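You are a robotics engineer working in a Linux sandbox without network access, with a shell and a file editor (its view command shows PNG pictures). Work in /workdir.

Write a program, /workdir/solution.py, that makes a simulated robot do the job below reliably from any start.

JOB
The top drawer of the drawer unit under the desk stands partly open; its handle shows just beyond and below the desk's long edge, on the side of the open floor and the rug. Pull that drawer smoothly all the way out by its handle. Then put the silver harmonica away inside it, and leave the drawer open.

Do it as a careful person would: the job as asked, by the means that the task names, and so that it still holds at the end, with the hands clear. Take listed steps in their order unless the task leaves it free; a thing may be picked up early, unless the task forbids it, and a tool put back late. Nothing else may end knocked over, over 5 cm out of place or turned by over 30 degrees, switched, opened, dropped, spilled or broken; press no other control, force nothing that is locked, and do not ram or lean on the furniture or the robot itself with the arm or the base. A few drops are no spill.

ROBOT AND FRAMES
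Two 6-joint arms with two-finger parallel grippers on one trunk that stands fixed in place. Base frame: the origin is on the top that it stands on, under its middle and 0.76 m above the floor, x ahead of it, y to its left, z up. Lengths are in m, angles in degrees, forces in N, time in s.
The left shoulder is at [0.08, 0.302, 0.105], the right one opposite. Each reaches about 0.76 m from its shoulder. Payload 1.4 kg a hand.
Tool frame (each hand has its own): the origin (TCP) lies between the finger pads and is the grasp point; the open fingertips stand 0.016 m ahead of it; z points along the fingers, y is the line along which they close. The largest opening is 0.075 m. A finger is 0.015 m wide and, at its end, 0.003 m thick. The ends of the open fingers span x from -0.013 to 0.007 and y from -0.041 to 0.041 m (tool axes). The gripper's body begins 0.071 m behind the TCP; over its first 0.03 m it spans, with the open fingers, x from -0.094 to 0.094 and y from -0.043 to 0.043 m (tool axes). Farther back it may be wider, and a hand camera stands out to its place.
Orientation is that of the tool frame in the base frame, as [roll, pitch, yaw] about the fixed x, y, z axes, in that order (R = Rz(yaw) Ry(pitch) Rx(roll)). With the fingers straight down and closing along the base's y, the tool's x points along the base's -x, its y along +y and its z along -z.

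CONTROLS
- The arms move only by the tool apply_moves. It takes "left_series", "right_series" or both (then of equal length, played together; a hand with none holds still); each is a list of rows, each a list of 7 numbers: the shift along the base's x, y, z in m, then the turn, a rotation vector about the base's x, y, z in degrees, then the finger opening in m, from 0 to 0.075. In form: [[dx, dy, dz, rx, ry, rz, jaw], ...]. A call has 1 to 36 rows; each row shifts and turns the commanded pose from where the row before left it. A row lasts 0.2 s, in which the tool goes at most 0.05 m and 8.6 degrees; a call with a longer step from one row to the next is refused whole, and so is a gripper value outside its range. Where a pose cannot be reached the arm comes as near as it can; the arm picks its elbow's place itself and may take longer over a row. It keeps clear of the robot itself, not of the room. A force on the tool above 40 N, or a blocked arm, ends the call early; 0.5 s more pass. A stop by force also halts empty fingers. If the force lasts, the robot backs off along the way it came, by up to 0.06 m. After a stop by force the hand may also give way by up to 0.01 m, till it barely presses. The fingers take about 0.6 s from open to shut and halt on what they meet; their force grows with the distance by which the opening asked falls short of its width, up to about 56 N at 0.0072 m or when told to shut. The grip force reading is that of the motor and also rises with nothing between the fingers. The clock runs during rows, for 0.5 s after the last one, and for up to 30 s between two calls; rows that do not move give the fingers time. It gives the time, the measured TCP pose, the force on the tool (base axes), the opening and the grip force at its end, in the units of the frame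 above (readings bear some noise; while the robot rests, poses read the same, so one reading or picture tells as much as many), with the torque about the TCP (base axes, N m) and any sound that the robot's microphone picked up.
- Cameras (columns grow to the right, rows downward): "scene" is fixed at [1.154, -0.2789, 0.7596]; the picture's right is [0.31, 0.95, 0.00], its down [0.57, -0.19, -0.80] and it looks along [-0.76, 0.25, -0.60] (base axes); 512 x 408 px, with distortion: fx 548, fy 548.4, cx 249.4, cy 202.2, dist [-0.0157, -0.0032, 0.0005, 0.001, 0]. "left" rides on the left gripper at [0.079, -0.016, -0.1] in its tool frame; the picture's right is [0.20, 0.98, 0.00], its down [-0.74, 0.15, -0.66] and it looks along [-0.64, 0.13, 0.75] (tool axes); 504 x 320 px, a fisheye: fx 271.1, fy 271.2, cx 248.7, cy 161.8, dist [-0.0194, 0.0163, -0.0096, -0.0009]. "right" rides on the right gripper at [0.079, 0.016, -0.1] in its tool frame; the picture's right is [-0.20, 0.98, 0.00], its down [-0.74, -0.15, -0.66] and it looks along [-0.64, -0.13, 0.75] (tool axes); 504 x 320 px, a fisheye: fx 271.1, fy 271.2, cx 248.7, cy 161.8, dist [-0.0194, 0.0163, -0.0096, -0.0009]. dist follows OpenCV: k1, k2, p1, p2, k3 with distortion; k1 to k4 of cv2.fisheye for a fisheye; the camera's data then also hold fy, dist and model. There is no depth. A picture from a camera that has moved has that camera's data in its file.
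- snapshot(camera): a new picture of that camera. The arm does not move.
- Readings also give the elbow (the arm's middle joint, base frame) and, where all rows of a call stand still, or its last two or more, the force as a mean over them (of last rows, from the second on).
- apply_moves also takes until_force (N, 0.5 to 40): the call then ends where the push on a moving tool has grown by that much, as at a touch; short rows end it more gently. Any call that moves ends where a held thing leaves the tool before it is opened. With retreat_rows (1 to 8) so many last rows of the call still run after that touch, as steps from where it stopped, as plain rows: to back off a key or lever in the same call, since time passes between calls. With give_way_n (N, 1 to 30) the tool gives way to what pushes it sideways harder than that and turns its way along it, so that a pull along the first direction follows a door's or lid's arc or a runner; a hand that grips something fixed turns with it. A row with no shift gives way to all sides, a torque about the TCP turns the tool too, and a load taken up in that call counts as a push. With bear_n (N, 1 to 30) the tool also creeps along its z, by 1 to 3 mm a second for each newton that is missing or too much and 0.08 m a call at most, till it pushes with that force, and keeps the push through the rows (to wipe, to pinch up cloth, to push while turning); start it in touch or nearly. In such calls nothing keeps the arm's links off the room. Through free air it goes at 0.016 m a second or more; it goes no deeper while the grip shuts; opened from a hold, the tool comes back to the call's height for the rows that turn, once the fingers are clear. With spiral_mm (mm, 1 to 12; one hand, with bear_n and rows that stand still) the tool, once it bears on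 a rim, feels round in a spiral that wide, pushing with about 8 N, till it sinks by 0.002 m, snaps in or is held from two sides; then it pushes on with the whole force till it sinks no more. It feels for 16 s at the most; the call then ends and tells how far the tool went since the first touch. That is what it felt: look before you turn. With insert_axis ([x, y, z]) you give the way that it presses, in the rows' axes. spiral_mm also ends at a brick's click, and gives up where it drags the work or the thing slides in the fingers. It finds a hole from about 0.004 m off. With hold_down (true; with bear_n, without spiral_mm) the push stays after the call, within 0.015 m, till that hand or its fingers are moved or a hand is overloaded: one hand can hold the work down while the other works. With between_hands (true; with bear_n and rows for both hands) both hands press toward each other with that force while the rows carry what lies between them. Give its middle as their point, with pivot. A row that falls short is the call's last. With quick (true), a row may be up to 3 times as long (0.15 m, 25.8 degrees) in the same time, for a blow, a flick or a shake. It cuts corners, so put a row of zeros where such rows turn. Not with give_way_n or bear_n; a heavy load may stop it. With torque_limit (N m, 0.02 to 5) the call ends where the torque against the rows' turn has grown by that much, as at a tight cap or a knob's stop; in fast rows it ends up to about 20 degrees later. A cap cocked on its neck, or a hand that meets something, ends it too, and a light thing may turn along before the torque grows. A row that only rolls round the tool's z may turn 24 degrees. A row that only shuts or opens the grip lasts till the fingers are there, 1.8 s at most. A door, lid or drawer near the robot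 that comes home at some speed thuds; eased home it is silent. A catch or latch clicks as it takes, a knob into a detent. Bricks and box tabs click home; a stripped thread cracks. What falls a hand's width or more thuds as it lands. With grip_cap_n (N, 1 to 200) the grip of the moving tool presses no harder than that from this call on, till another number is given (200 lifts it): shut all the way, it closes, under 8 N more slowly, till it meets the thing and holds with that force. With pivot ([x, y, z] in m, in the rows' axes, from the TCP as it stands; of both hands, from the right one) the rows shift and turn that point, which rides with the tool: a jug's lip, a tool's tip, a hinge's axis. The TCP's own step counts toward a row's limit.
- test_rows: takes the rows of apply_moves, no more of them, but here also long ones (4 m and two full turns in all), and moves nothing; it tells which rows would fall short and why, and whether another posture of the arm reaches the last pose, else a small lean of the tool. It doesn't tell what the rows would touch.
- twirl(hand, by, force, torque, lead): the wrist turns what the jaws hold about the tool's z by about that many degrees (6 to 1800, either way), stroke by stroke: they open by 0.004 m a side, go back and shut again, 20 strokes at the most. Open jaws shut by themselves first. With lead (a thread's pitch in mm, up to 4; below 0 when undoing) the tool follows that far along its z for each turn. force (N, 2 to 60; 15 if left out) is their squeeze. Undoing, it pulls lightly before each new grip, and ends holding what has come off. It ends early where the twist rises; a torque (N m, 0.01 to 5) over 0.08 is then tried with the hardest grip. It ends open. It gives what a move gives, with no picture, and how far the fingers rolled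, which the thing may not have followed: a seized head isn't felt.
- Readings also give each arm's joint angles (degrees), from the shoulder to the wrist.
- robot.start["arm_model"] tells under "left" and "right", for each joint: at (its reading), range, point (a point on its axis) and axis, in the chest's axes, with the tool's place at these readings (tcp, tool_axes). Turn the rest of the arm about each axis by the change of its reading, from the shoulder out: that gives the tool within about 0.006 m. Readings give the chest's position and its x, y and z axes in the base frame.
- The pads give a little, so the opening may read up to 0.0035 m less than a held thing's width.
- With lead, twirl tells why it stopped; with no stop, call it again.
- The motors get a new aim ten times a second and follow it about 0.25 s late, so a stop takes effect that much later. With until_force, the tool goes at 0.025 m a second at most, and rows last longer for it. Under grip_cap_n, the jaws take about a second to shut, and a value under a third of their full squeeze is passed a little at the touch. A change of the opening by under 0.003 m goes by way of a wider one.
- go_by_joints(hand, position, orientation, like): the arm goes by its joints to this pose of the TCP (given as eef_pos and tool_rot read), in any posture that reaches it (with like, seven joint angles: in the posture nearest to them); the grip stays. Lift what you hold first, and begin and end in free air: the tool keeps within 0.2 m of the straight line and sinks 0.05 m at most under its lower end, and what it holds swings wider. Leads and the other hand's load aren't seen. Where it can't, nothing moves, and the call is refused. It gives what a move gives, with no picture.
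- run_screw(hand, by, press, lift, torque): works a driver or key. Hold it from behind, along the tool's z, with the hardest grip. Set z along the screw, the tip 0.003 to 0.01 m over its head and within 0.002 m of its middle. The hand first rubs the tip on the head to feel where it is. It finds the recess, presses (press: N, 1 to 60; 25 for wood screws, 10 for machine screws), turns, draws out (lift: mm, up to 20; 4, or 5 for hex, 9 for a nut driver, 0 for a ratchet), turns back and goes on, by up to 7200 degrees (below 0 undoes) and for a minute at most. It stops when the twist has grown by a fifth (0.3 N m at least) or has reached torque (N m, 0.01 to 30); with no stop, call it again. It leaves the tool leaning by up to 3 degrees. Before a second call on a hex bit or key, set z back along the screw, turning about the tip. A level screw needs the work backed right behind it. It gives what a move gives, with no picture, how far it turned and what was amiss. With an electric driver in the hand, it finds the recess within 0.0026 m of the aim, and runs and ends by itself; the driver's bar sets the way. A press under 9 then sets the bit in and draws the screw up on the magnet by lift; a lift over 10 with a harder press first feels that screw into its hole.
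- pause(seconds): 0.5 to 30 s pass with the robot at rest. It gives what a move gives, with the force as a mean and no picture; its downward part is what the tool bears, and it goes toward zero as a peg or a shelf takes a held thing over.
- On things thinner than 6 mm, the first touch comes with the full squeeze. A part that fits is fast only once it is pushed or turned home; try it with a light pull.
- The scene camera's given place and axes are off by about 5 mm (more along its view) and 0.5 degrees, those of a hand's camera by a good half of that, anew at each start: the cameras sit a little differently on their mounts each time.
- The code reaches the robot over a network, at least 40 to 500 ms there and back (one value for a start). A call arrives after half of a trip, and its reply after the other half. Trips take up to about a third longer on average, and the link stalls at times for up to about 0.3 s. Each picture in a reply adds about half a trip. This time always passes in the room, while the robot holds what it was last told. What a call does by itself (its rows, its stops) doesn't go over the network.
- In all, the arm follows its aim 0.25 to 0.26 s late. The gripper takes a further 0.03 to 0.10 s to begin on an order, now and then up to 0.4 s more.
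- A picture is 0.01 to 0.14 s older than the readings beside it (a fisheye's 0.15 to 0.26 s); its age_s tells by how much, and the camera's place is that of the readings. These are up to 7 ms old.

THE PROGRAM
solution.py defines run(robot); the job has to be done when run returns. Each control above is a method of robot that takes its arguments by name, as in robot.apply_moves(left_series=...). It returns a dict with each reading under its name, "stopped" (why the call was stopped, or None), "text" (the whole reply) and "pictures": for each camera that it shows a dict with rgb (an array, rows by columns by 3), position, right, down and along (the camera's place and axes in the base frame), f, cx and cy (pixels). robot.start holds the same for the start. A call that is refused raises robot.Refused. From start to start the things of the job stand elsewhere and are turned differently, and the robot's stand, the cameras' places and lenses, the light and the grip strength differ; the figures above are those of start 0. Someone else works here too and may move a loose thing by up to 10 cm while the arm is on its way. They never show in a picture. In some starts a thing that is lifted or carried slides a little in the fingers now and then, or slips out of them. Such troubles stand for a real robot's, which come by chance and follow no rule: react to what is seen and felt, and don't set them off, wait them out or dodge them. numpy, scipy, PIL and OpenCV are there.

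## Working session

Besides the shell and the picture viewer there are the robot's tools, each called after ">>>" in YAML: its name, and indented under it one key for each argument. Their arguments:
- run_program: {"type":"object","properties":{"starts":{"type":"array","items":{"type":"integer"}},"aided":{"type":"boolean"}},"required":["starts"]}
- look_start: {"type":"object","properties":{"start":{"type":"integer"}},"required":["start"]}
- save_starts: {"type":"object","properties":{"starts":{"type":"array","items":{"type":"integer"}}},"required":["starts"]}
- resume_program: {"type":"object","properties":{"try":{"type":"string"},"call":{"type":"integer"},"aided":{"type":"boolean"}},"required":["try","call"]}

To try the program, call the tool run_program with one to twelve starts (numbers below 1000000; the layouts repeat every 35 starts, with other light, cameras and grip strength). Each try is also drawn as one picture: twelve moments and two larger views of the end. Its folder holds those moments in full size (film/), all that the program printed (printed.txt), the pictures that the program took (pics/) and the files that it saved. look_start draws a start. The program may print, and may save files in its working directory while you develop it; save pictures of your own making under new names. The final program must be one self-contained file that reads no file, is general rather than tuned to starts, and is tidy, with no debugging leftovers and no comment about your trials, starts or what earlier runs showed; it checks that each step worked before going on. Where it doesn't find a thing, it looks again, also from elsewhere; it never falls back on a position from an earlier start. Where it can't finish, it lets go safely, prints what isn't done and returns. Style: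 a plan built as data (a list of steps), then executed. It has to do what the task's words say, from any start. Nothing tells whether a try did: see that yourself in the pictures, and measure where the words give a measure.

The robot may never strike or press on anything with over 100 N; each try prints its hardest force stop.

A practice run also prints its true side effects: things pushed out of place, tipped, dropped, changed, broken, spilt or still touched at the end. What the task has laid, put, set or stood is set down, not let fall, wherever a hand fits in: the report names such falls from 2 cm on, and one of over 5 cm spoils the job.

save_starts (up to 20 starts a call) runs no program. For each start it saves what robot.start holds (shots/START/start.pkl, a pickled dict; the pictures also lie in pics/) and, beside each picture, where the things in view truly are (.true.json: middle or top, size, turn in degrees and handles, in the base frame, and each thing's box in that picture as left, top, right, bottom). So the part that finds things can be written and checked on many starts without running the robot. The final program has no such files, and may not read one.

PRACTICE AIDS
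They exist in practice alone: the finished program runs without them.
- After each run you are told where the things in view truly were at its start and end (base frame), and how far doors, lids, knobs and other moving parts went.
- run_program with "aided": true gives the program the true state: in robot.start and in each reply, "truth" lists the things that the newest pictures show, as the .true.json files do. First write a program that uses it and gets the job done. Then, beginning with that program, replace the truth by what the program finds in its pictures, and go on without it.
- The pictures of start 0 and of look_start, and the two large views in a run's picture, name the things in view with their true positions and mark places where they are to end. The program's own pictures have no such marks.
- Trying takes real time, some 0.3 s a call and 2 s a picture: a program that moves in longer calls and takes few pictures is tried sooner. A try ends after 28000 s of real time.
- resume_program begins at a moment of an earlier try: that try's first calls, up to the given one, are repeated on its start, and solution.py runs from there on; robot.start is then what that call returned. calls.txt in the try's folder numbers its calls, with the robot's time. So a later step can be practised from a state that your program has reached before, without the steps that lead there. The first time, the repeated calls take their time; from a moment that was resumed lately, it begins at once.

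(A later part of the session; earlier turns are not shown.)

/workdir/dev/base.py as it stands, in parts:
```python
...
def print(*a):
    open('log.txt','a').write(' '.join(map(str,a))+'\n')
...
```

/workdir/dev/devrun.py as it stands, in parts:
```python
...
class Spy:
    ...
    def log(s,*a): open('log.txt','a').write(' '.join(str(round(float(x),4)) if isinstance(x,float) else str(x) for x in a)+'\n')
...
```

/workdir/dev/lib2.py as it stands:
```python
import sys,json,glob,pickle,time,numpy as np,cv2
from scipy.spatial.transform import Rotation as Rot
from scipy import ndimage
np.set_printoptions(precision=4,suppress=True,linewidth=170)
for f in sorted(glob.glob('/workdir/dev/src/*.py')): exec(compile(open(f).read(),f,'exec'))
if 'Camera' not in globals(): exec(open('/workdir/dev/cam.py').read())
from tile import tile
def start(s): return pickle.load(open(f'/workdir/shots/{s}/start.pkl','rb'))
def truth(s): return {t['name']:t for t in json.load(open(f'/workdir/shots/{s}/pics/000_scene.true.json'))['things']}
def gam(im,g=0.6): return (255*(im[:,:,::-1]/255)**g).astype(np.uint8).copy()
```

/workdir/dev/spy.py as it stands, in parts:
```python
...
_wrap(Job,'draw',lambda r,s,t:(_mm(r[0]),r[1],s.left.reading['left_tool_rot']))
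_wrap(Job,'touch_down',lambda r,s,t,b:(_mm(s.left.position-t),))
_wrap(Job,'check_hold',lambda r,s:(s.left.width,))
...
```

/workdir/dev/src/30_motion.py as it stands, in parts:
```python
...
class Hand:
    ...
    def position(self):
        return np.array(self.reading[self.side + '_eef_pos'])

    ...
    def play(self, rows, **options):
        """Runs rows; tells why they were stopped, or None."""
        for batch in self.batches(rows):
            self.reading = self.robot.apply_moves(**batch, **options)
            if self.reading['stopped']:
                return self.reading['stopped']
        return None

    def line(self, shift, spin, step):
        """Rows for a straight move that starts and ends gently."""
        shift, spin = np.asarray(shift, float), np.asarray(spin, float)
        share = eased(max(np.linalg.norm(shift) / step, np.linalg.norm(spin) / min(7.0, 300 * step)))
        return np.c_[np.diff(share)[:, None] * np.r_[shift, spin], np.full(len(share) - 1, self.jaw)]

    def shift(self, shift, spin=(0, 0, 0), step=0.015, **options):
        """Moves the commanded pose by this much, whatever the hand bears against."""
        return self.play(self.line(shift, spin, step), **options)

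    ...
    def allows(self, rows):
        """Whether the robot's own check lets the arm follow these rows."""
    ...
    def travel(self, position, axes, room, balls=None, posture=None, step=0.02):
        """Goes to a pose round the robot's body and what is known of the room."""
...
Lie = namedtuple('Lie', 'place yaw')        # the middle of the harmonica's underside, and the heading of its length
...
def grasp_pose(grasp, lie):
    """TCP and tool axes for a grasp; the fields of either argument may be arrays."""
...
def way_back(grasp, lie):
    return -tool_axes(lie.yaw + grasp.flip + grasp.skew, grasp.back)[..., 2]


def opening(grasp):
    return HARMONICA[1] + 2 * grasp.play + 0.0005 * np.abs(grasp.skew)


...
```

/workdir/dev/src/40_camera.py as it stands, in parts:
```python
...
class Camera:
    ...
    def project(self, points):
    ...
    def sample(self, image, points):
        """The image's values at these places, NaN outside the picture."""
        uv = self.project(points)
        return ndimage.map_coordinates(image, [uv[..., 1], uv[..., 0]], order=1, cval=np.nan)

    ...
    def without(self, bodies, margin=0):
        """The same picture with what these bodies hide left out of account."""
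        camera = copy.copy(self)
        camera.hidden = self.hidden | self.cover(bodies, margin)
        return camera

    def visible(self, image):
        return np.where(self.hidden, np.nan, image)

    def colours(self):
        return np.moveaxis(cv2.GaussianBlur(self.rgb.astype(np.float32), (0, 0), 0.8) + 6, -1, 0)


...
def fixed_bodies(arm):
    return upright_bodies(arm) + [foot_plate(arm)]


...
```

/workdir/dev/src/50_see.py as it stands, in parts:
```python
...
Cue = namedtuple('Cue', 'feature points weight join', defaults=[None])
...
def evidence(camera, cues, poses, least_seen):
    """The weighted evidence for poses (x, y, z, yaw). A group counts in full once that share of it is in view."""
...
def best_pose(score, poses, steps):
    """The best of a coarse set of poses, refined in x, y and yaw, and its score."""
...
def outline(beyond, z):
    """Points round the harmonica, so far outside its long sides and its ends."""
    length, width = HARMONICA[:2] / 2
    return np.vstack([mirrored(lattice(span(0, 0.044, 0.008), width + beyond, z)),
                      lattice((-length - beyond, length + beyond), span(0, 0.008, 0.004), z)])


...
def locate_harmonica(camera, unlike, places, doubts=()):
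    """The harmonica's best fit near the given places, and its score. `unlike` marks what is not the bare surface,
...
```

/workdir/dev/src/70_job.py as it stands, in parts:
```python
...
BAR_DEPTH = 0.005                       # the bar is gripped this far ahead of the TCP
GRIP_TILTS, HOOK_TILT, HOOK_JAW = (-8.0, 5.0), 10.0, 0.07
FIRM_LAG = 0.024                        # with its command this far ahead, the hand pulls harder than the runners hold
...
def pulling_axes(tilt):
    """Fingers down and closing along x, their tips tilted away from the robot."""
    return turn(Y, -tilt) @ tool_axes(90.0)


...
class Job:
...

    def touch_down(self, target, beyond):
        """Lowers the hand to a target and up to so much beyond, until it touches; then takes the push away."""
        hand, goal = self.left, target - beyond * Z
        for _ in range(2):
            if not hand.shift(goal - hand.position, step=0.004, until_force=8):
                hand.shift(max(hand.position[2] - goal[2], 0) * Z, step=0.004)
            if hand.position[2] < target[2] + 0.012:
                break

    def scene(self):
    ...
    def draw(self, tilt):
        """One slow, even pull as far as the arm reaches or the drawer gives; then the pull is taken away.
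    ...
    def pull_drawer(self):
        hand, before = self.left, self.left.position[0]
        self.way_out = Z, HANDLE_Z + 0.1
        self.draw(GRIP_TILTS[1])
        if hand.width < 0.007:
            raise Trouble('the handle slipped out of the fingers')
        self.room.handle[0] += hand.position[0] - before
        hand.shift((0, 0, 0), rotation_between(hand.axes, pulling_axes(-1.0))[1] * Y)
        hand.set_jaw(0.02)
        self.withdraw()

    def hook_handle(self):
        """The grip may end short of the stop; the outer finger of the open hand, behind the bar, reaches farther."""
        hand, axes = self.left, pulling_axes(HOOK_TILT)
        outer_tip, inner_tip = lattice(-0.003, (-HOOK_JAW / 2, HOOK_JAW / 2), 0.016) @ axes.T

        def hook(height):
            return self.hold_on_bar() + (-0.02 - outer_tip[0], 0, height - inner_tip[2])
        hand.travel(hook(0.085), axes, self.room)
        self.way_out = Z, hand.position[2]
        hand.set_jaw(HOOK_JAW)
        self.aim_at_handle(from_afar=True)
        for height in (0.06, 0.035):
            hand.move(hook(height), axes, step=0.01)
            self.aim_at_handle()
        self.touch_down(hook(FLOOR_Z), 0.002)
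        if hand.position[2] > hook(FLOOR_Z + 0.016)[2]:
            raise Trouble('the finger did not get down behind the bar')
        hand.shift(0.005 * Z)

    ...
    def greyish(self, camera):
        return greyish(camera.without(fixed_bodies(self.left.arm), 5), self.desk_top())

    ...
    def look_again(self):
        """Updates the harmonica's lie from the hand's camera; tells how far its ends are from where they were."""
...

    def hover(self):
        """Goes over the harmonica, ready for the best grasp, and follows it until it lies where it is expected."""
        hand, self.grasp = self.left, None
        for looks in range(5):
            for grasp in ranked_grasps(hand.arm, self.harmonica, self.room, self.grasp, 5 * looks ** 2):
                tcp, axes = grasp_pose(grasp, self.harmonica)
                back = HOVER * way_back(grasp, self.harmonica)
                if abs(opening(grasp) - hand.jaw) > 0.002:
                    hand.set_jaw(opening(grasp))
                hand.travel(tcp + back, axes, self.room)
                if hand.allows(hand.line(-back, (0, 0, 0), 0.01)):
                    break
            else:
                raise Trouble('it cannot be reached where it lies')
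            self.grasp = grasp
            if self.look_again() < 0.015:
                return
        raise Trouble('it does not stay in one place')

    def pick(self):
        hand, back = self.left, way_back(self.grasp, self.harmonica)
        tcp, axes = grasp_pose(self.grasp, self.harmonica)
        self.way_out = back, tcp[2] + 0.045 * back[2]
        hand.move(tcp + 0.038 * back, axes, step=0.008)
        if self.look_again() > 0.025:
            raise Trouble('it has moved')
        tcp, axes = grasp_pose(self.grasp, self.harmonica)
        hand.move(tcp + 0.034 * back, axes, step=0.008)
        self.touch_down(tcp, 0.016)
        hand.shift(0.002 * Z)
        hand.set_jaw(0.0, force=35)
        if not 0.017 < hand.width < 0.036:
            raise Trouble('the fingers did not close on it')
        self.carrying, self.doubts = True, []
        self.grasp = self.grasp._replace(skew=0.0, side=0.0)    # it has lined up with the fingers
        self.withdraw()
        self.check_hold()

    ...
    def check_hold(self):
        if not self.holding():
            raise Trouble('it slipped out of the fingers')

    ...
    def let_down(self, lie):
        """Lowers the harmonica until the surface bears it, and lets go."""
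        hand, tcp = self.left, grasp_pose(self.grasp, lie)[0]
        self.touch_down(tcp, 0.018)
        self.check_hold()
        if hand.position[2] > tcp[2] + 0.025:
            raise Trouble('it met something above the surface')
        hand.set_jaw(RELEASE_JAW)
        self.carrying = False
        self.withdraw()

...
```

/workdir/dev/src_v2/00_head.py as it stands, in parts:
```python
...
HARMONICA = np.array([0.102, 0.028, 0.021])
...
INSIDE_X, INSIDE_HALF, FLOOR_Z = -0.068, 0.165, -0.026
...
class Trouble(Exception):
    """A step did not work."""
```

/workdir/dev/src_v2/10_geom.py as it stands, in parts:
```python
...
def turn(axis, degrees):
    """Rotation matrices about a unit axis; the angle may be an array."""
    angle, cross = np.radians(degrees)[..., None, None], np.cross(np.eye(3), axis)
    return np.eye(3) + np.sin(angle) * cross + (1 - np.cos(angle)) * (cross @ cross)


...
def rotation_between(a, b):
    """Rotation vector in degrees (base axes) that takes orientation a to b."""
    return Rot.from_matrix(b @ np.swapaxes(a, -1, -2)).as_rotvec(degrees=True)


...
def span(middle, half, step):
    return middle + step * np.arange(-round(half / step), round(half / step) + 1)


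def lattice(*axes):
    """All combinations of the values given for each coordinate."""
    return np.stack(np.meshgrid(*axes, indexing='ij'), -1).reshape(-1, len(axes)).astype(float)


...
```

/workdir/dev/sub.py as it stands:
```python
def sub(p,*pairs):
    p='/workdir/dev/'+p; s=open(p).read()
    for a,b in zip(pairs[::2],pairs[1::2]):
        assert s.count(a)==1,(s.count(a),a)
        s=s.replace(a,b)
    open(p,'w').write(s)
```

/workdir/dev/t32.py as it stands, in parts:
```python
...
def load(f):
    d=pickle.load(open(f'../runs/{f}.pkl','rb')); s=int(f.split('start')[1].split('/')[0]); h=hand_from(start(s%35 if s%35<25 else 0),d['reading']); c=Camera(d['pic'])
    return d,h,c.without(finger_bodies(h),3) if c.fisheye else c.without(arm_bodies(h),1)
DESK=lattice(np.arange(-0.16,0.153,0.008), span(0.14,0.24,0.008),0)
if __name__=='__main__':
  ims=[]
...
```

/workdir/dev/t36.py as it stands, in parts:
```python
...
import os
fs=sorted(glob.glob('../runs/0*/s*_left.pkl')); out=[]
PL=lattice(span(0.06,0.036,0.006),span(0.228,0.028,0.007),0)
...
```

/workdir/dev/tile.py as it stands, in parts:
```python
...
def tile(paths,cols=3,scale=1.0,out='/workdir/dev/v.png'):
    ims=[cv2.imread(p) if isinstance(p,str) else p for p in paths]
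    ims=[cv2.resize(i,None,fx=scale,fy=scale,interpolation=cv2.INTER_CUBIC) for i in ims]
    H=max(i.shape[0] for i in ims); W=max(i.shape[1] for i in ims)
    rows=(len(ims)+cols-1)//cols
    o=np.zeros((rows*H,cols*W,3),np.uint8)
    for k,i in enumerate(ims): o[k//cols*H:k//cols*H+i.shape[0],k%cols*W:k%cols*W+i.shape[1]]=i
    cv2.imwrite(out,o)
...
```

```bash
cd /workdir; cat > dev/brief.py <<'E'
import sys,re,glob
for d in sys.argv[1:]:
  for f in sorted(glob.glob(f'/workdir/runs/{d}*/log.txt')):
    L=open(f).read().split('\n'); out=[]; on=False
    for l in L:
        if l.startswith('find_harmonica'): on=True
        l=re.sub(r'\s+',' ',l).strip()
        if not l or l.startswith('make_room') or (l.startswith('locate_handle') and 'None' not in l): continue
        if not on and not re.match('TROUBLE|STOP|TEST|draw|Trace|locate_handle',l): continue
        l=l.replace('locate_harmonica ','').replace('ranked_grasps','G').replace('z 0.0 ','').replace('touch_down','td').replace('check_hold','w').replace(', 0.011]',']').replace('. ',' ').replace('[ ','[').replace(' ]',']')
        l=re.sub(r'^(draw \S+ \S+).*',r'\1',l); l=re.sub(r'^([a-z_]+) (\d+) [\d.]+$',r'<\1 \2>',l)
        m=re.search(r' (\[[-\d., ]+\] -?[\d.]+)$',l)
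        if m and 'err' in l:
            t=m.group(1); l=l[:m.start()]+(' @'+t if t!=globals().get('last') else ''); last=t
        out.append(l[:130])
    print(f.split('/')[-2],':','; '.join(out).replace('; TROUBLE','\n   TROUBLE'))
E
python3 dev/brief.py 021; grep -n -B2 -A2 "orce" runs/021_start17/moves.txt | cut -c1-330 | grep -v "as was asked" | head -12
```

```text
021_start15 : draw 248 False; draw 0 True; <find_harmonica 35>; scene 38 err [3 -3] -1 sc 1.35 @[0.065, 0.166] -144.0; <hover 38>; G [180 8 0 -14 -0.01 0 0.01] gap [17]; fish 43 err [-30 -25] 4 sc 1.23 @[0.098, 0.216] -138.0; G [180 0 0 -14 -0.04 0 0.015] gap [8]; fish 48 err [-51 -3] 71 sc 1.25; G [180 -16 22 0 -0.04 11 0.015] gap [10]; fish 53 err [-9 -15] 2 sc 1.44; G [0 -16 44 14 0.04 42 0.01] gap [11]; fish 58 err [1 -5] 2 sc 1.5; <pick 58>; fish 60 err [4 -3] 4 sc 1.56; td [2 2 -11]; w 0.0278; <carry 65>; best_spot [-345 -90 -26] 75.0; w 0.0273; <set_down 69>; td [-3 -3 6]; w 0.0274; <check 72>; scene 75 z -0.27 err [13 6] -1 sc 1.73 @[0.244, 0.12, -0.259] -102.0; END 145.0
021_start17 : draw 249 False; STOP 16 stopped in row 3 (left hand): the force on the tool passed its limit at 40 N (the readings are from after the stop); the c; draw 7 True; <find_harmonica 36>; scene 39 err [4 -3] 0 sc 1.52 @[-0.025, 0.211] 151.0; <hover 39>; G [0 0 -11 -14 0 -5.5 0.015] gap [20]; fish 45 err [-14 -6] -2 sc 1.67; G [0 0 -11 -7 -0.01 14.5 0.015] gap [24]; fish 49 err [-19 -5] -1 sc 1.85; <pick 49>; fish 51 err [-19 -5] -2 sc 1.8; td [-4 2 5]; w 0.028; <carry 56>; best_spot [-270 75 -26] 285.0; w 0.0279; <set_down 59>; td [1 -1 5]; w 0.0275; <check 62>; scene 65 z -0.27 err [8 3] 1 sc 1.9 @[0.312, 0.212, -0.259] -76.0; END 135.2
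021_start24 : draw 244 False; draw 21 True; draw 0 True; <find_harmonica 38>; scene 41 err [7 1] 1 sc 1.52 @[0.098, 0.178] -146.0; <hover 41>; G [0 -8 22 7 0.03 11 0.015] gap [21]; fish 46 err [-5 -7] 1 sc 1.26; <pick 46>; fish 50 err [-4 -6] 0 sc 1.39; td [5 1 96]
   TROUBLE the fingers did not close on it; <find_harmonica 62>; scene 65 err [7 4] 0 sc 1.34; scene 65 err [7 4] 0 sc 1.34; scene 65 z -0.27 err [357 72] 55 sc 0.45; <hover 65>; G [0 -8 33 0 0.03 16.5 0.015] gap [22]; fish 70 err [-5 -15] 1 sc 1.29; G [180 8 0 -14 -0.02 0 0.015] gap [20]; fish 74 err [5 6] -25 sc 1.3; G [0 0 22 0 0.02 11 0.015] gap [25]; fish 79 err [-8 -1] 0 sc 1.32; G [180 0 0 -14 -0.03 0 0.01] gap [13]; TEST left hand would fall short: ro (row 3: the arm would meet the robot's body; short by 0.004 m and 0.0 degrees; no clear postur; TEST left hand would fall short: ro (row 6: the arm would meet the robot's body; short by 0.009 m and 0.0 degrees; no clear postur; TEST left hand would fall short: ro (row 4: the arm would meet the robot's body; short by 0.009 m and 0.0 degrees; another posture; TEST left hand would fall short: ro (row 4: the arm would meet the robot's body; short by 0.01 m and 0.0 degrees; no clear posture; fish 99 err [-7 -16] -2 sc 1.38; G [0 -8 44 7 0.04 22 0.015] gap [21]; fish 103 err [-10 -10] 3 sc 1.4; <pick 103>; fish 105 err [-7 -10] 2 sc 1.39; td [6 2 6]; w 0.022; <carry 110>; best_spot [-195 105 -26] 225.0; STOP 112 stopped in row 1 (left hand): the held thing left the tool; the commanded pose is now the measured one
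   TROUBLE the left arm was stopped (stopped in row 1 (left hand): the held thing left the tool; the commanded; <find_harmonica 115>; scene 118 err [5 -1] 2 sc 1.54 @[0.112, 0.184] -162.0; scene 118 err [5 -1] 2 sc 1.53; scene 118 z -0.27 err [342 -215] 73 sc 0.45; <hover 118>; G [0 -8 22 0 0.01 11 0.015] gap [27]; fish 123 err [-9 -1] 1 sc 1.25; G [0 0 22 0 0.03 11 0.015] gap [24]; fish 128 err [-7 -2] 1 sc 1.19; <pick 128>; fish 130 err [-7 -2] 0 sc 1.23; td [2 1 2]; STOP 135 stopped in row 7 (left hand): the held thing left the tool; the commanded pose is now the measured one
   TROUBLE it slipped out of the fingers; <find_harmonica 138>; scene 141 err [7 -1] 1 sc 1.61 @[0.124, 0.181] -161.0; scene 141 err [7 -1] -1 sc 1.6; scene 141 z -0.27 err [330 -213] 72 sc 0.45; <hover 141>; G [0 0 11 0 0 5.5 0.015] gap [24]; fish 146 err [-7 2] 1 sc 1.44; <pick 146>; fish 148 err [-6 1] 4 sc 1.48; td [2 -2 46]
   TROUBLE the fingers did not close on it; <find_harmonica 159>; scene 162 err [7 -1] 0 sc 1.4; scene 162 err [7 -1] 0 sc 1.39; scene 162 z -0.27 err [330 -212] 72 sc 0.45; <hover 162>; G [0 0 11 0 0 5.5 0.015] gap [24]; fish 167 err [-8 4] 3 sc 1.4; G [0 -8 22 0 0.01 11 0.015] gap [23]; fish 172 err [-8 -1] 1 sc 1.17; <pick 172>; fish 174 err [-6 1] 1 sc 1.28; td [2 0 2]; w 0.0278; <carry 179>; best_spot [-315 90 -26] 345.0; w 0.0278; <set_down 182>; td [-1 0 4]; w 0.0273; <check 185>; scene 188 z -0.27 err [-2 -7] 0 sc 1.62 @[0.253, 0.206, -0.259] 164.0; END 371.9
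021_start5 : draw 250 False; draw 6 True; <find_harmonica 35>; scene 38 err [3 -3] -1 sc 1.44 @[0.019, 0.136] -124.0; <hover 38>; G [180 -16 -33 -7 -0.01 3.5 0.015] gap [17]; fish 44 err [-20 -15] -3 sc 1.82; G [180 -24 -22 0 0.01 9 0.01] gap [19]; fish 49 err [-16 -12] 0 sc 1.65; <pick 49>; fish 51 err [-18 -15] -1 sc 1.84; td [-1 -1 3]; w 0.0275; <carry 56>; best_spot [-270 75 -26] 240.0; w 0.0275; <set_down 60>; td [0 1 -3]; w 0.0275; <check 63>; scene 66 z -0.27 err [5 1] 0 sc 1.67 @[0.304, 0.288, -0.259] 59.0; END 141.1
021_start6 : draw 249 True; draw 9 True; draw -1 True; <find_harmonica 38>; scene 41 err [8 -4] -2 sc 1.47 @[0.028, 0.134] 70.0; <hover 41>; G [180 -24 -33 -7 -0.02 3.5 0.015] gap [20]; fish 45 err [-1 -22] -8 sc 1.91; G [180 -16 -33 -14 0.01 3.5 0.015] gap [25]; fish 50 err [-2 -21] -8 sc 1.85; <pick 50>; fish 52 err [-7 -23] -12 sc 1.64; td [-2 -1 6]; w 0.0289; <carry 57>; best_spot [-255 75 -26] 225.0; w 0.0289; <set_down 61>; td [7 0 12]; w 0.0277; <check 64>; scene 67 z -0.27 err [-4 -11] 0 sc 1.57 @[0.321, 0.279, -0.259] -127.0; END 131.4
021_start7 : draw 209 False; draw 52 True; draw -2 True; <find_harmonica 40>; scene 43 err [7 -3] 4 sc 1.36 @[0.058, 0.114] -84.0; <hover 43>; G [180 16 0 -7 0.01 0 0.015] gap [19]; fish 48 err [9 1] -1 sc 1.81; <pick 48>; fish 50 err [7 1] 1 sc 1.9; td [-1 -1 3]; w 0.0283; <carry 55>; best_spot [-270 90 -26] 135.0; STOP 57 stopped in row 14 (left hand): the held thing left the tool; the commanded pose is now the measured one
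   TROUBLE the left arm was stopped (stopped in row 14 (left hand): the held thing left the tool; the commanded; <find_harmonica 60>; scene 63 err [5 -1] 7 sc 1.31 @[0.168, 0.129] -72.0; scene 63 err [8 -1] 1 sc 1.23; scene 63 z -0.27 err [197 35] -23 sc 0.45; <hover 63>; G [180 0 0 0 0 0 0.015] gap [32]; fish 68 err [8 2] -1 sc 1.68; <pick 68>; fish 70 err [8 -1] 1 sc 1.64; td [0 0 0]; w 0.0278; <carry 75>; best_spot [-270 90 -26] 135.0; w 0.0278; <set_down 78>; td [0 1 -2]; w 0.0278; <check 81>; scene 84 z -0.27 err [-6 -4] 2 sc 1.74 @[0.347, 0.313, -0.259] -43.0; END 156.9
9-14 pull_drawer left t=32.2 n=4 d=[-0.0102  0.      0.    ] p=[0.5743, 0.1503, -0.2377] F=[5.4, -0.5, 4.5] T=[0.07, 0.22, 0.28] w=0.012 g=24.6 r=[-176.6, -1.2, -89.3] q=[11.5, 88.1, 0.0, 42.1, 46.1, 89.6, 102.3] 
10-15 pull_drawer left t=33.6 n=3 d=[0. 0. 0.] p=[0.6029, 0.1443, -0.2184] F=[1.7, 1.0, 20.4] T=[0.14, 0.25, 0.09] w=0.012 g=24.8 r=[-174.3, -2.9, -89.3] q=[11.1, 95.8, 0.0, 21.8, 56.2, 88.3, 102.0] 
11:16 pull_drawer left t=35.8 n=3 d=[0. 0. 0.] p=[0.5765, 0.1491, -0.2488] F=[-20.5, 5.2, 14.6] T=[0.2, 0.21, -0.06] w=0.0198 g=0.1 r=[-179.4, -2.4, -89.1] q=[11.0, 99.2, 0.0, 21.5, 58.2, 87.8, 102.0] stopped in row 3 (left hand): the force on the tool passed i
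12-17 pull_drawer left t=39.1 n=13 d=[0.     0.     0.1048] p=[0.5759, 0.1484, -0.1456] F=[-3.2, 1.5, -0.6] T=[-0.04, -0.03, 0.01] w=0.0198 g=0.0 r=[-179.5, -2.4, -89.2] q=[11.1, 78.4, 0.0, 40.3, 60.2, 87.8, 101.9] 
13-19 hook_handle left t=41.0 n=5 d=[-0.0561  0.0033  0.008 ] p=[0.5183, 0.1522, -0.1382] F=[3.9, -1.4, -2.9] T=[-0.05, 0.04, -0.04] w=0.0198 g=0.1 r=[-170.7, 0.1, -90.2] q=[13.5, 54.8, 0.0, 87.8, 28.3, 92.2, 103.2] 
--
15-22 hook_handle left t=45.0 n=5 d=[ 0.0042  0.0035 -0.0242] p=[0.5239, 0.1549, -0.1589] F=[-2.8, 0.1, 2.3] T=[0.03, 0.03, 0.03] w=0.0698 g=0.1 r=[-169.8, 0.0, -89.6] q=[13.1, 58.0, 0.0, 87.2, 24.8, 92.4, 103.3] 
16-24 hook_handle left t=47.1 n=5 d=[-0.0025  0.0005 -0.0283] p=[0.5218, 0.157, -0.1866] F=[-0.2, 0.0, 0.2] T=[0.02, 0.04, 0.05] w=0.0698 g=0.2 r=[-169.7, 0.1, -89.8] q=[12.9, 62.0, 0.0, 87.1, 20.9, 92.4, 102.9] 
17:26 hook_handle left t=51.7 n=18 d=[-0.0034 -0.0016 -0.0636] p=[0.5187, 0.1566, -0.2463] F=[2.3, -0.6, 2.2] T=[0.29, 0.03, 0.05] w=0.0698 g=0.1 r=[-169.6, 0.3, -89.9] q=[13.1, 71.7, 0.0, 83.6, 14.6, 92.6, 103.0] stopped in row 18 (left hand): the force on the tool changed
18-27 hook_handle left t=53.0 n=3 d=[0.    0.    0.005] p=[0.5179, 0.1559, -0.2429] F=[3.3, -0.2, -2.4] T=[0.02, -0.04, -0.01] w=0.0698 g=0.1 r=[-169.6, 0.2, -90.0] q=[13.3, 71.0, 0.0, 84.2, 14.8, 92.6, 103.0] 
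19-28 ease_to_stop left t=54.3 n=3 d=[0. 0. 0.] p=[0.5172, 0.1559, -0.2428] F=[0.1, -0.5, -1.5] T=[0.01, -0.01, 0.01] w=0.0698 g=0.1 r=[-169.7, 0.3, -90.0] q=[13.3, 70.9, 0.0, 84.3, 14.8, 92.6, 103.0] 
20:29 ease_to_stop left t=56.5 n=21 d=[0.092 0.    0.   ] p=[0.5245, 0.1561, -0.2434] F=[3.2, -0.8, -2.2] T=[-0.03, 0.06, 0.01] w=0.0698 g=0.1 r=[-173.3, 0.2, -91.0] q=[12.7, 74.1, 0.0, 75.8, 23.6, 91.5, 101.6] stopped in row 7 (left hand): the force on the tool changed 
```

```bash
cd /workdir; cat > dev/mv.py <<'E'
import sys,re
run,a,b=sys.argv[1],int(sys.argv[2]),int(sys.argv[3])
for l in open(f'/workdir/runs/{run}/moves.txt'):
    n=int(l.split()[0])
    if a<=n<=b:
        g=lambda k:re.search(k+r'=\[([^\]]*)\]',l).group(1).replace(',',' ').split()
        mm=lambda k:[round(1000*float(x)) for x in g(k)]; rr=lambda k:[round(float(x)) for x in g(k)]
        q=rr('q'); del q[2]
        print(n,l.split()[1][:6],l.split()[4],'d',mm('d'),'p',mm('p'),'F',rr('F'),'w',re.search(r' w=(\S+)',l).group(1),'r',rr(' r'),'q',q,re.sub(r'stopped in |\(left hand\)|the ','',l.split(']')[-1].strip())[:34])
E
python3 dev/mv.py 021_start24 44 59 | tr -d ,; python3 dev/mv.py 021_start24 104 112 | tr -d ,;  python3 dev/mv.py 021_start24 129 135 | tr -d ,; python3 dev/mv.py 021_start24 147 155 | tr -d ,
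```

```text
44 hover n=20 d [-106 -299 -48] p [142 201 83] F [3 -1 0] w 0.0616 r [173 -22 -154] q [22 -8 130 78 79 44] 
47 pick n=6 d [-16 -10 -21] p [128 194 67] F [1 0 0] w 0.0616 r [173 -22 -153] q [24 -9 135 74 77 48] 
48 pick n=3 d [-2 -3 -5] p [128 194 67] F [3 0 1] w 0.0616 r [173 -22 -153] q [25 -9 135 74 77 48] 
49 pick n=3 d [-2 -3 -5] p [128 194 67] F [1 0 1] w 0.0616 r [173 -22 -153] q [25 -9 135 74 77 48] 
51 pick n=4 d [-2 -3 -8] p [128 194 67] F [2 0 0] w 0.0616 r [173 -22 -153] q [25 -9 135 74 77 48] 
52 pick n=4 d [-2 -3 -8] p [128 194 67] F [1 0 -1] w 0.0616 r [173 -22 -153] q [25 -9 135 74 77 48] 
53 pick n=4 d [-2 -3 -8] p [128 194 67] F [1 0 0] w 0.0616 r [173 -22 -153] q [25 -9 135 74 77 48] 
54 pick n=17 d [-7 -6 -58] p [128 194 67] F [1 0 0] w 0.0616 r [173 -22 -153] q [25 -9 135 74 77 48] 
55 pick n=17 d [0 0 58] p [129 193 120] F [0 0 -1] w 0.0616 r [173 -22 -153] q [25 -12 125 88 77 48] 
56 pick n=30 d [-8 -5 -112] p [126 191 69] F [0 1 1] w 0.0616 r [173 -22 -153] q [26 -10 135 75 77 49] 
57 pick n=17 d [0 0 60] p [126 189 121] F [0 1 -1] w 0.0616 r [173 -22 -153] q [26 -13 125 88 77 49] 
58 pick n=3 d [0 0 2] p [127 189 122] F [0 0 -1] w 0.0616 r [173 -22 -153] q [26 -13 124 88 77 50] 
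59 pick n=3 d [0 0 0] p [126 188 122] F [0 1 0] w 0.0 r [173 -22 -153] q [26 -13 124 88 77 50] 
104 pick n=6 d [-13 6 -21] p [136 201 62] F [2 -1 -1] w 0.0616 r [173 -44 -151] q [12 11 131 78 69 30] 
106 pick n=3 d [5 -2 -5] p [141 198 56] F [-2 1 1] w 0.0616 r [173 -44 -152] q [13 13 131 76 69 30] 
107 pick n=15 d [-12 -5 -46] p [135 195 32] F [0 1 0] w 0.0616 r [173 -44 -152] q [14 16 134 70 68 31] row 10 : force on tool changed
108 pick n=3 d [0 0 2] p [137 195 32] F [0 0 -2] w 0.0616 r [174 -44 -152] q [14 16 134 70 68 31] 
109 pick n=3 d [0 0 0] p [137 195 33] F [-2 1 -1] w 0.0278 r [174 -44 -152] q [14 16 134 70 68 31] 
110 pick n=6 d [12 7 34] p [149 201 66] F [-2 0 -2] w 0.022 r [173 -44 -152] q [12 12 128 79 69 30] 
112 carry n=24 d [100 4 15] p [149 201 68] F [2 -1 1] w 0.0002 r [173 -43 -152] q [12 12 128 80 70 30] row 1 : held thing left tool;
129 pick n=5 d [-1 -4 -21] p [142 195 61] F [0 1 1] w 0.0576 r [180 -22 -161] q [22 -8 134 71 76 38] 
131 pick n=3 d [-1 -1 -5] p [141 194 55] F [0 1 1] w 0.0576 r [180 -22 -162] q [23 -8 136 69 76 38] 
132 pick n=15 d [-5 -2 -48] p [137 193 25] F [2 0 0] w 0.0576 r [180 -22 -162] q [23 -5 141 61 76 39] row 11 : force on tool changed
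133 pick n=3 d [0 0 2] p [138 193 26] F [0 -1 -2] w 0.0576 r [180 -22 -162] q [23 -5 140 61 76 39] 
134 pick n=3 d [0 0 0] p [138 193 26] F [-1 1 0] w 0.0274 r [180 -22 -162] q [23 -5 140 61 76 39] 
135 pick n=7 d [8 2 41] p [146 194 66] F [1 0 0] w 0.0 r [180 -22 -162] q [22 -8 133 72 76 38] row 7 : held thing left tool;
147 pick n=6 d [-20 1 -22] p [121 184 63] F [1 -1 1] w 0.0579 r [180 -11 -160] q [35 -22 139 69 81 54] 
149 pick n=4 d [-1 -1 -8] p [121 184 62] F [0 2 0] w 0.0579 r [180 -11 -160] q [35 -22 139 69 81 54] 
150 pick n=4 d [0 0 -7] p [120 183 57] F [1 -1 0] w 0.0579 r [-180 -11 -158] q [34 -22 140 68 81 56] 
151 pick n=16 d [-3 -1 -52] p [119 181 44] F [0 1 1] w 0.0579 r [-180 -11 -158] q [36 -21 143 64 81 57] 
152 pick n=12 d [0 0 39] p [120 181 54] F [0 0 -1] w 0.0579 r [180 -11 -157] q [35 -22 141 67 81 57] 
153 pick n=15 d [-2 1 -49] p [120 180 38] F [0 0 1] w 0.0579 r [180 -11 -157] q [35 -20 144 62 81 57] 
154 pick n=11 d [0 0 33] p [120 180 68] F [0 0 -2] w 0.0579 r [180 -11 -157] q [35 -22 138 70 81 57] 
155 pick n=3 d [0 0 2] p [120 180 70] F [1 -1 -1] w 0.0579 r [-180 -11 -158] q [35 -23 138 71 81 57] 
```

```bash
cd /workdir/dev
python3 - <<'E'
from sub import sub
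sub('src/70_job.py',
'''        hand, goal = self.left, target - beyond * Z
        for _ in range(2):
            if not hand.shift(goal - hand.position, step=0.004, until_force=8):
                hand.shift(max(hand.position[2] - goal[2], 0) * Z, step=0.004)
            if hand.position[2] < target[2] + 0.012:
                break
''','''        hand, above = self.left, target + 0.006 * Z
        for _ in range(2):
            rows = [hand.line(leg, (0, 0, 0), 0.004) for leg in (above - hand.position, -(0.006 + beyond) * Z)]
            if not hand.play(np.vstack(rows), until_force=8):
                hand.shift(np.clip(hand.position[2] - target[2] + beyond, 0, 0.01) * Z, step=0.004)
            if hand.position[2] < target[2] + 0.012:
                break
        if hand.position[2] > target[2] + at_most:
            raise Trouble('the hand did not get all the way down')
''',
'def touch_down(self, target, beyond):','def touch_down(self, target, beyond, at_most):',
'''"""Lowers the hand to a target and up to so much beyond, until it touches; then takes the push away."""''',
'''"""Lowers the hand until it touches, between so much above a target and so much beyond; then takes the push away."""''',
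'''        self.touch_down(hook(FLOOR_Z), 0.002)
        if hand.position[2] > hook(FLOOR_Z + 0.016)[2]:
            raise Trouble('the finger did not get down behind the bar')
''','''        self.touch_down(hook(FLOOR_Z), 0.002, at_most=0.016)
''',
'self.touch_down(tcp, 0.016)','self.touch_down(tcp, 0.016, at_most=0.02)',
'''        self.touch_down(tcp, 0.018)
        self.check_hold()
        if hand.position[2] > tcp[2] + 0.025:
            raise Trouble('it met something above the surface')
''','''        self.touch_down(tcp, 0.018, at_most=0.025)
        self.check_hold()
''',
'''        hand.shift((0, 0, 0), rotation_between(hand.axes, pulling_axes(-1.0))[1] * Y)
''','',
'(-8.0, 5.0), 10.0','(-8.0, 0.0), 10.0',
'''                hand.travel(tcp + back, axes, self.room)
                if hand.allows(hand.line(-back, (0, 0, 0), 0.01)):
                    break
''','''                hand.travel(tcp + back, axes, self.room)
                if self.may_descend(grasp, 0.002):
                    break
''',
'''            if self.look_again() < 0.015:
''','''            if self.look_again() < 0.015 and self.may_descend(grasp, 0.002):
''',
'''    def hover(self):
''','''    def may_descend(self, grasp, spare):
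        """Whether the robot's own check lets the hand down into a grasp, with so much to spare at either finger."""
        hand = self.left
        tcp, axes = grasp_pose(grasp, self.harmonica)
        way = [hand.position, tcp + 0.034 * way_back(grasp, self.harmonica), tcp + 0.006 * Z, tcp - spare * Z]
        rows = hand.rows(np.array(way), np.array([hand.axes, axes, axes, axes]))
        rows[:, 6] = min(opening(grasp) + 2 * spare, 0.075)
        return hand.allows(rows)

    def hover(self):
''')
sub('spy.py',"lambda r,s,t,b:(","lambda r,s,t,b,**k:(")
E
cat > t44.py <<'E'
from t32 import *
FS=['021_start15/s043','021_start15/s048','021_start15/s053','021_start15/s058','021_start24/s046','021_start24/s074','021_start24/s128','021_start24/s172','021_start6/s052']
if __name__=='__main__':
  ims=[]
  for f in FS:
    d,h,c=load(f+'_left'); near=np.array(d['truth']['harmonica']['centre'])*[1,1,0]
    g=greyish(c.without(fixed_bodies(h.arm),5),DESK); lie,sc=locate_harmonica(c,g,near+lattice(span(0,0.054,0.006),span(0,0.054,0.006),0))
    im=gam(c.rgb,0.7); draw(im,c,lie); ims+=[im[:230,80:440]]; print(f,round(sc,2))
  tile(ims,3)
E
python3 t44.py
```

```text
021_start15/s043 1.23
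021_start15/s048 1.23
021_start15/s053 1.44
021_start15/s058 1.5
021_start24/s046 1.36
021_start24/s074 1.31
021_start24/s128 1.22
021_start24/s172 1.16
021_start6/s052 1.64
```

View /workdir/dev/v.png

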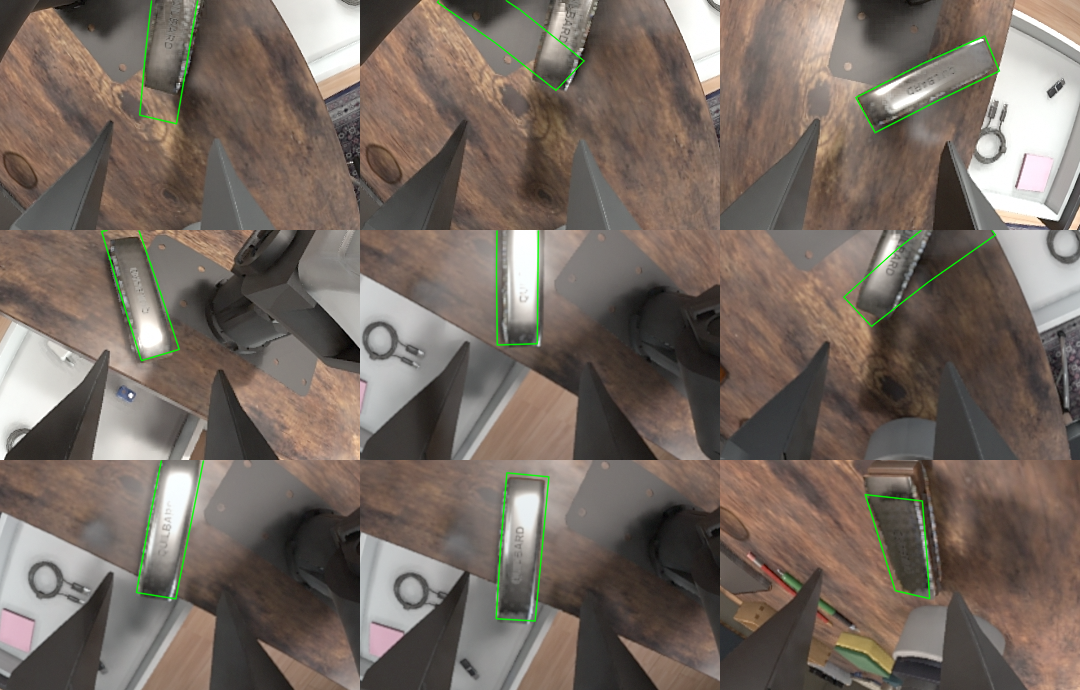

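```bash
cd /workdir/dev; cat > ds.py <<'E'
# labelled hand-camera looks
from t32 import *
import os
def flatcues(c,g):
    top=HARMONICA[2]-0.003; light=c.visible(np.log(c.colours().mean(0))); u=c.visible(g)
    return [Cue(u, lattice(span(0, 0.045, 0.009), (-0.009, 0, 0.009), top), 1.0),
            Cue(u, np.stack([outline(0.006, top), outline(0.006, 0)]), -0.8, np.fmin),
            Cue(light, np.stack([outline(-0.003, top), outline(0.003, top)]), 1.5, contrast),
            Cue(light, np.stack([outline(-0.003, top)[-10:], outline(0.003, top)[-10:]]), 0.3, contrast)]
if __name__=='__main__':
  lab=pickle.load(open('lab.pk','rb')) if os.path.exists('lab.pk') else {}
  for f in sorted(glob.glob('../runs/0*/s*_left.pkl')):
    f=f[8:-4]
    if f in lab or f[:3] in('015',): continue
    try: d,h,c=load(f)
    except Exception as e: continue
    H=d['truth'].get('harmonica')
    if not H or 'harmonica' not in d.get('seen',['harmonica']) or abs(H['centre'][2]-0.011)>0.0012 or h.width<0.045 or d['tag'] not in('hover','pick','find_harmonica','find','survey'): continue
    near=np.array(H['centre'])*[1,1,0]
    if np.isfinite(c.sample(c.visible(np.ones(c.hidden.shape)),near+lattice(span(0,0.05,0.01),0,0.018)@turn(Z,H['yaw']).T)).mean()<0.35: continue
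    if any(k.split('/')[0]==f.split('/')[0] and np.linalg.norm(v['cam']-c.position)<0.012 and np.linalg.norm(v['near']-near)<0.004 for k,v in lab.items()): continue
    cues=flatcues(c,greyish(c.without(fixed_bodies(h.arm),5),DESK))
    pose,sc=best_pose(lambda t:evidence(c,cues,t,0.4),lattice(span(near[0],0.03,0.004),span(near[1],0.03,0.004),0,H['yaw']+np.array([-6,0,6])),(0.004,0.004,3))
    lab[f]=dict(pose=pose,near=near,yaw=H['yaw'],cam=c.position)
  pickle.dump(lab,open('lab.pk','wb')); print(len(lab))
  ims=[]
  for i,(f,v) in list(enumerate(lab.items()))[int(sys.argv[1]):int(sys.argv[2])]:
    d,h,c=load(f); im=gam(c.rgb,0.7); draw(im,c,Lie(v['pose'][:3],v['pose'][3])); u,w=c.project(v['pose'][:3]).astype(int); u=np.clip(u,90,414); w=np.clip(w,90,230)
    im=cv2.resize(im[w-90:w+90,u-90:u+90],(140,140),interpolation=cv2.INTER_AREA); cv2.putText(im,str(i),(2,135),0,0.45,(0,255,255),1); ims.append(im)
  tile(ims,10)
E
python3 ds.py 0 100
```

```text
Traceback (most recent call last):
  File "/workdir/dev/ds.py", line 22, in <module>
    cues=flatcues(c,greyish(c.without(fixed_bodies(h.arm),5),DESK))
  File "/workdir/dev/ds.py", line 7, in flatcues
    Cue(u, np.stack([outline(0.006, top), outline(0.006, 0)]), -0.8, np.fmin),
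                     ~~~~~~~^^^^^^^^^^^^
  File "/workdir/dev/t21.py", line 7, in outline
    m=cv2.resize(m.astype(np.uint8),None,fx=k,fy=k,interpolation=cv2.INTER_NEAREST)
cv2.error: OpenCV(4.12.0) :-1: error: (-5:Bad argument) in function 'resize'
> Overload resolution failed:
>  - src is not a numpy array, neither a scalar
>  - Expected Ptr<cv::UMat> for argument 'src'
```

View /workdir/dev/v.png

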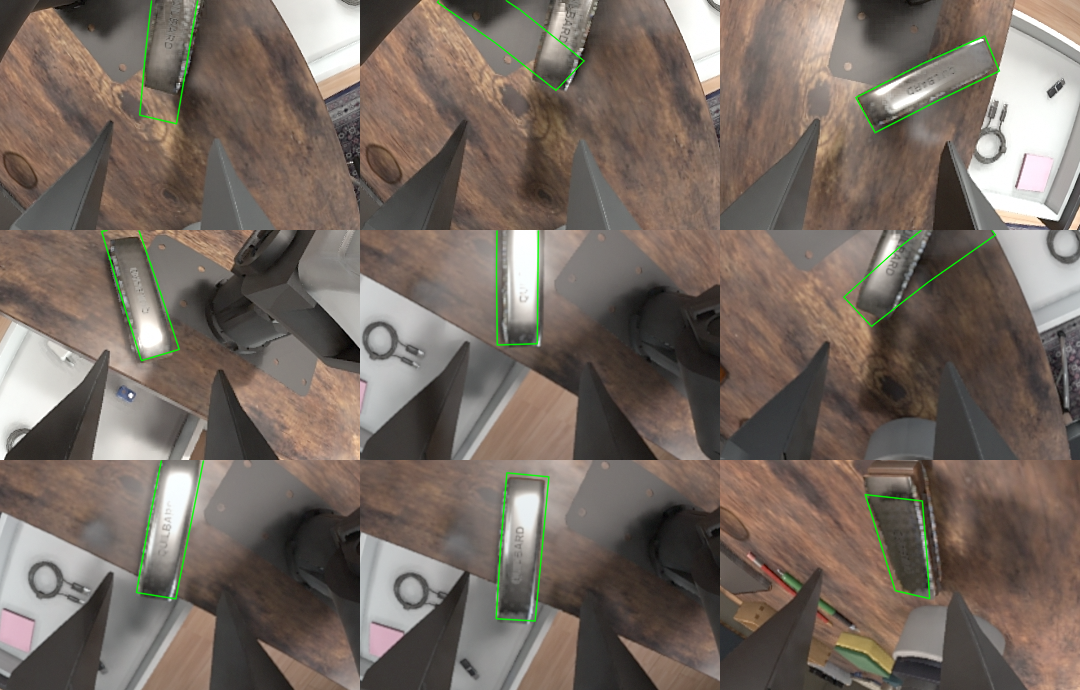

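```bash
cd /workdir/dev; sed -i 's/\boutline(/contour(/g' t21.py; python3 ds.py 0 100
```

```text
91
```

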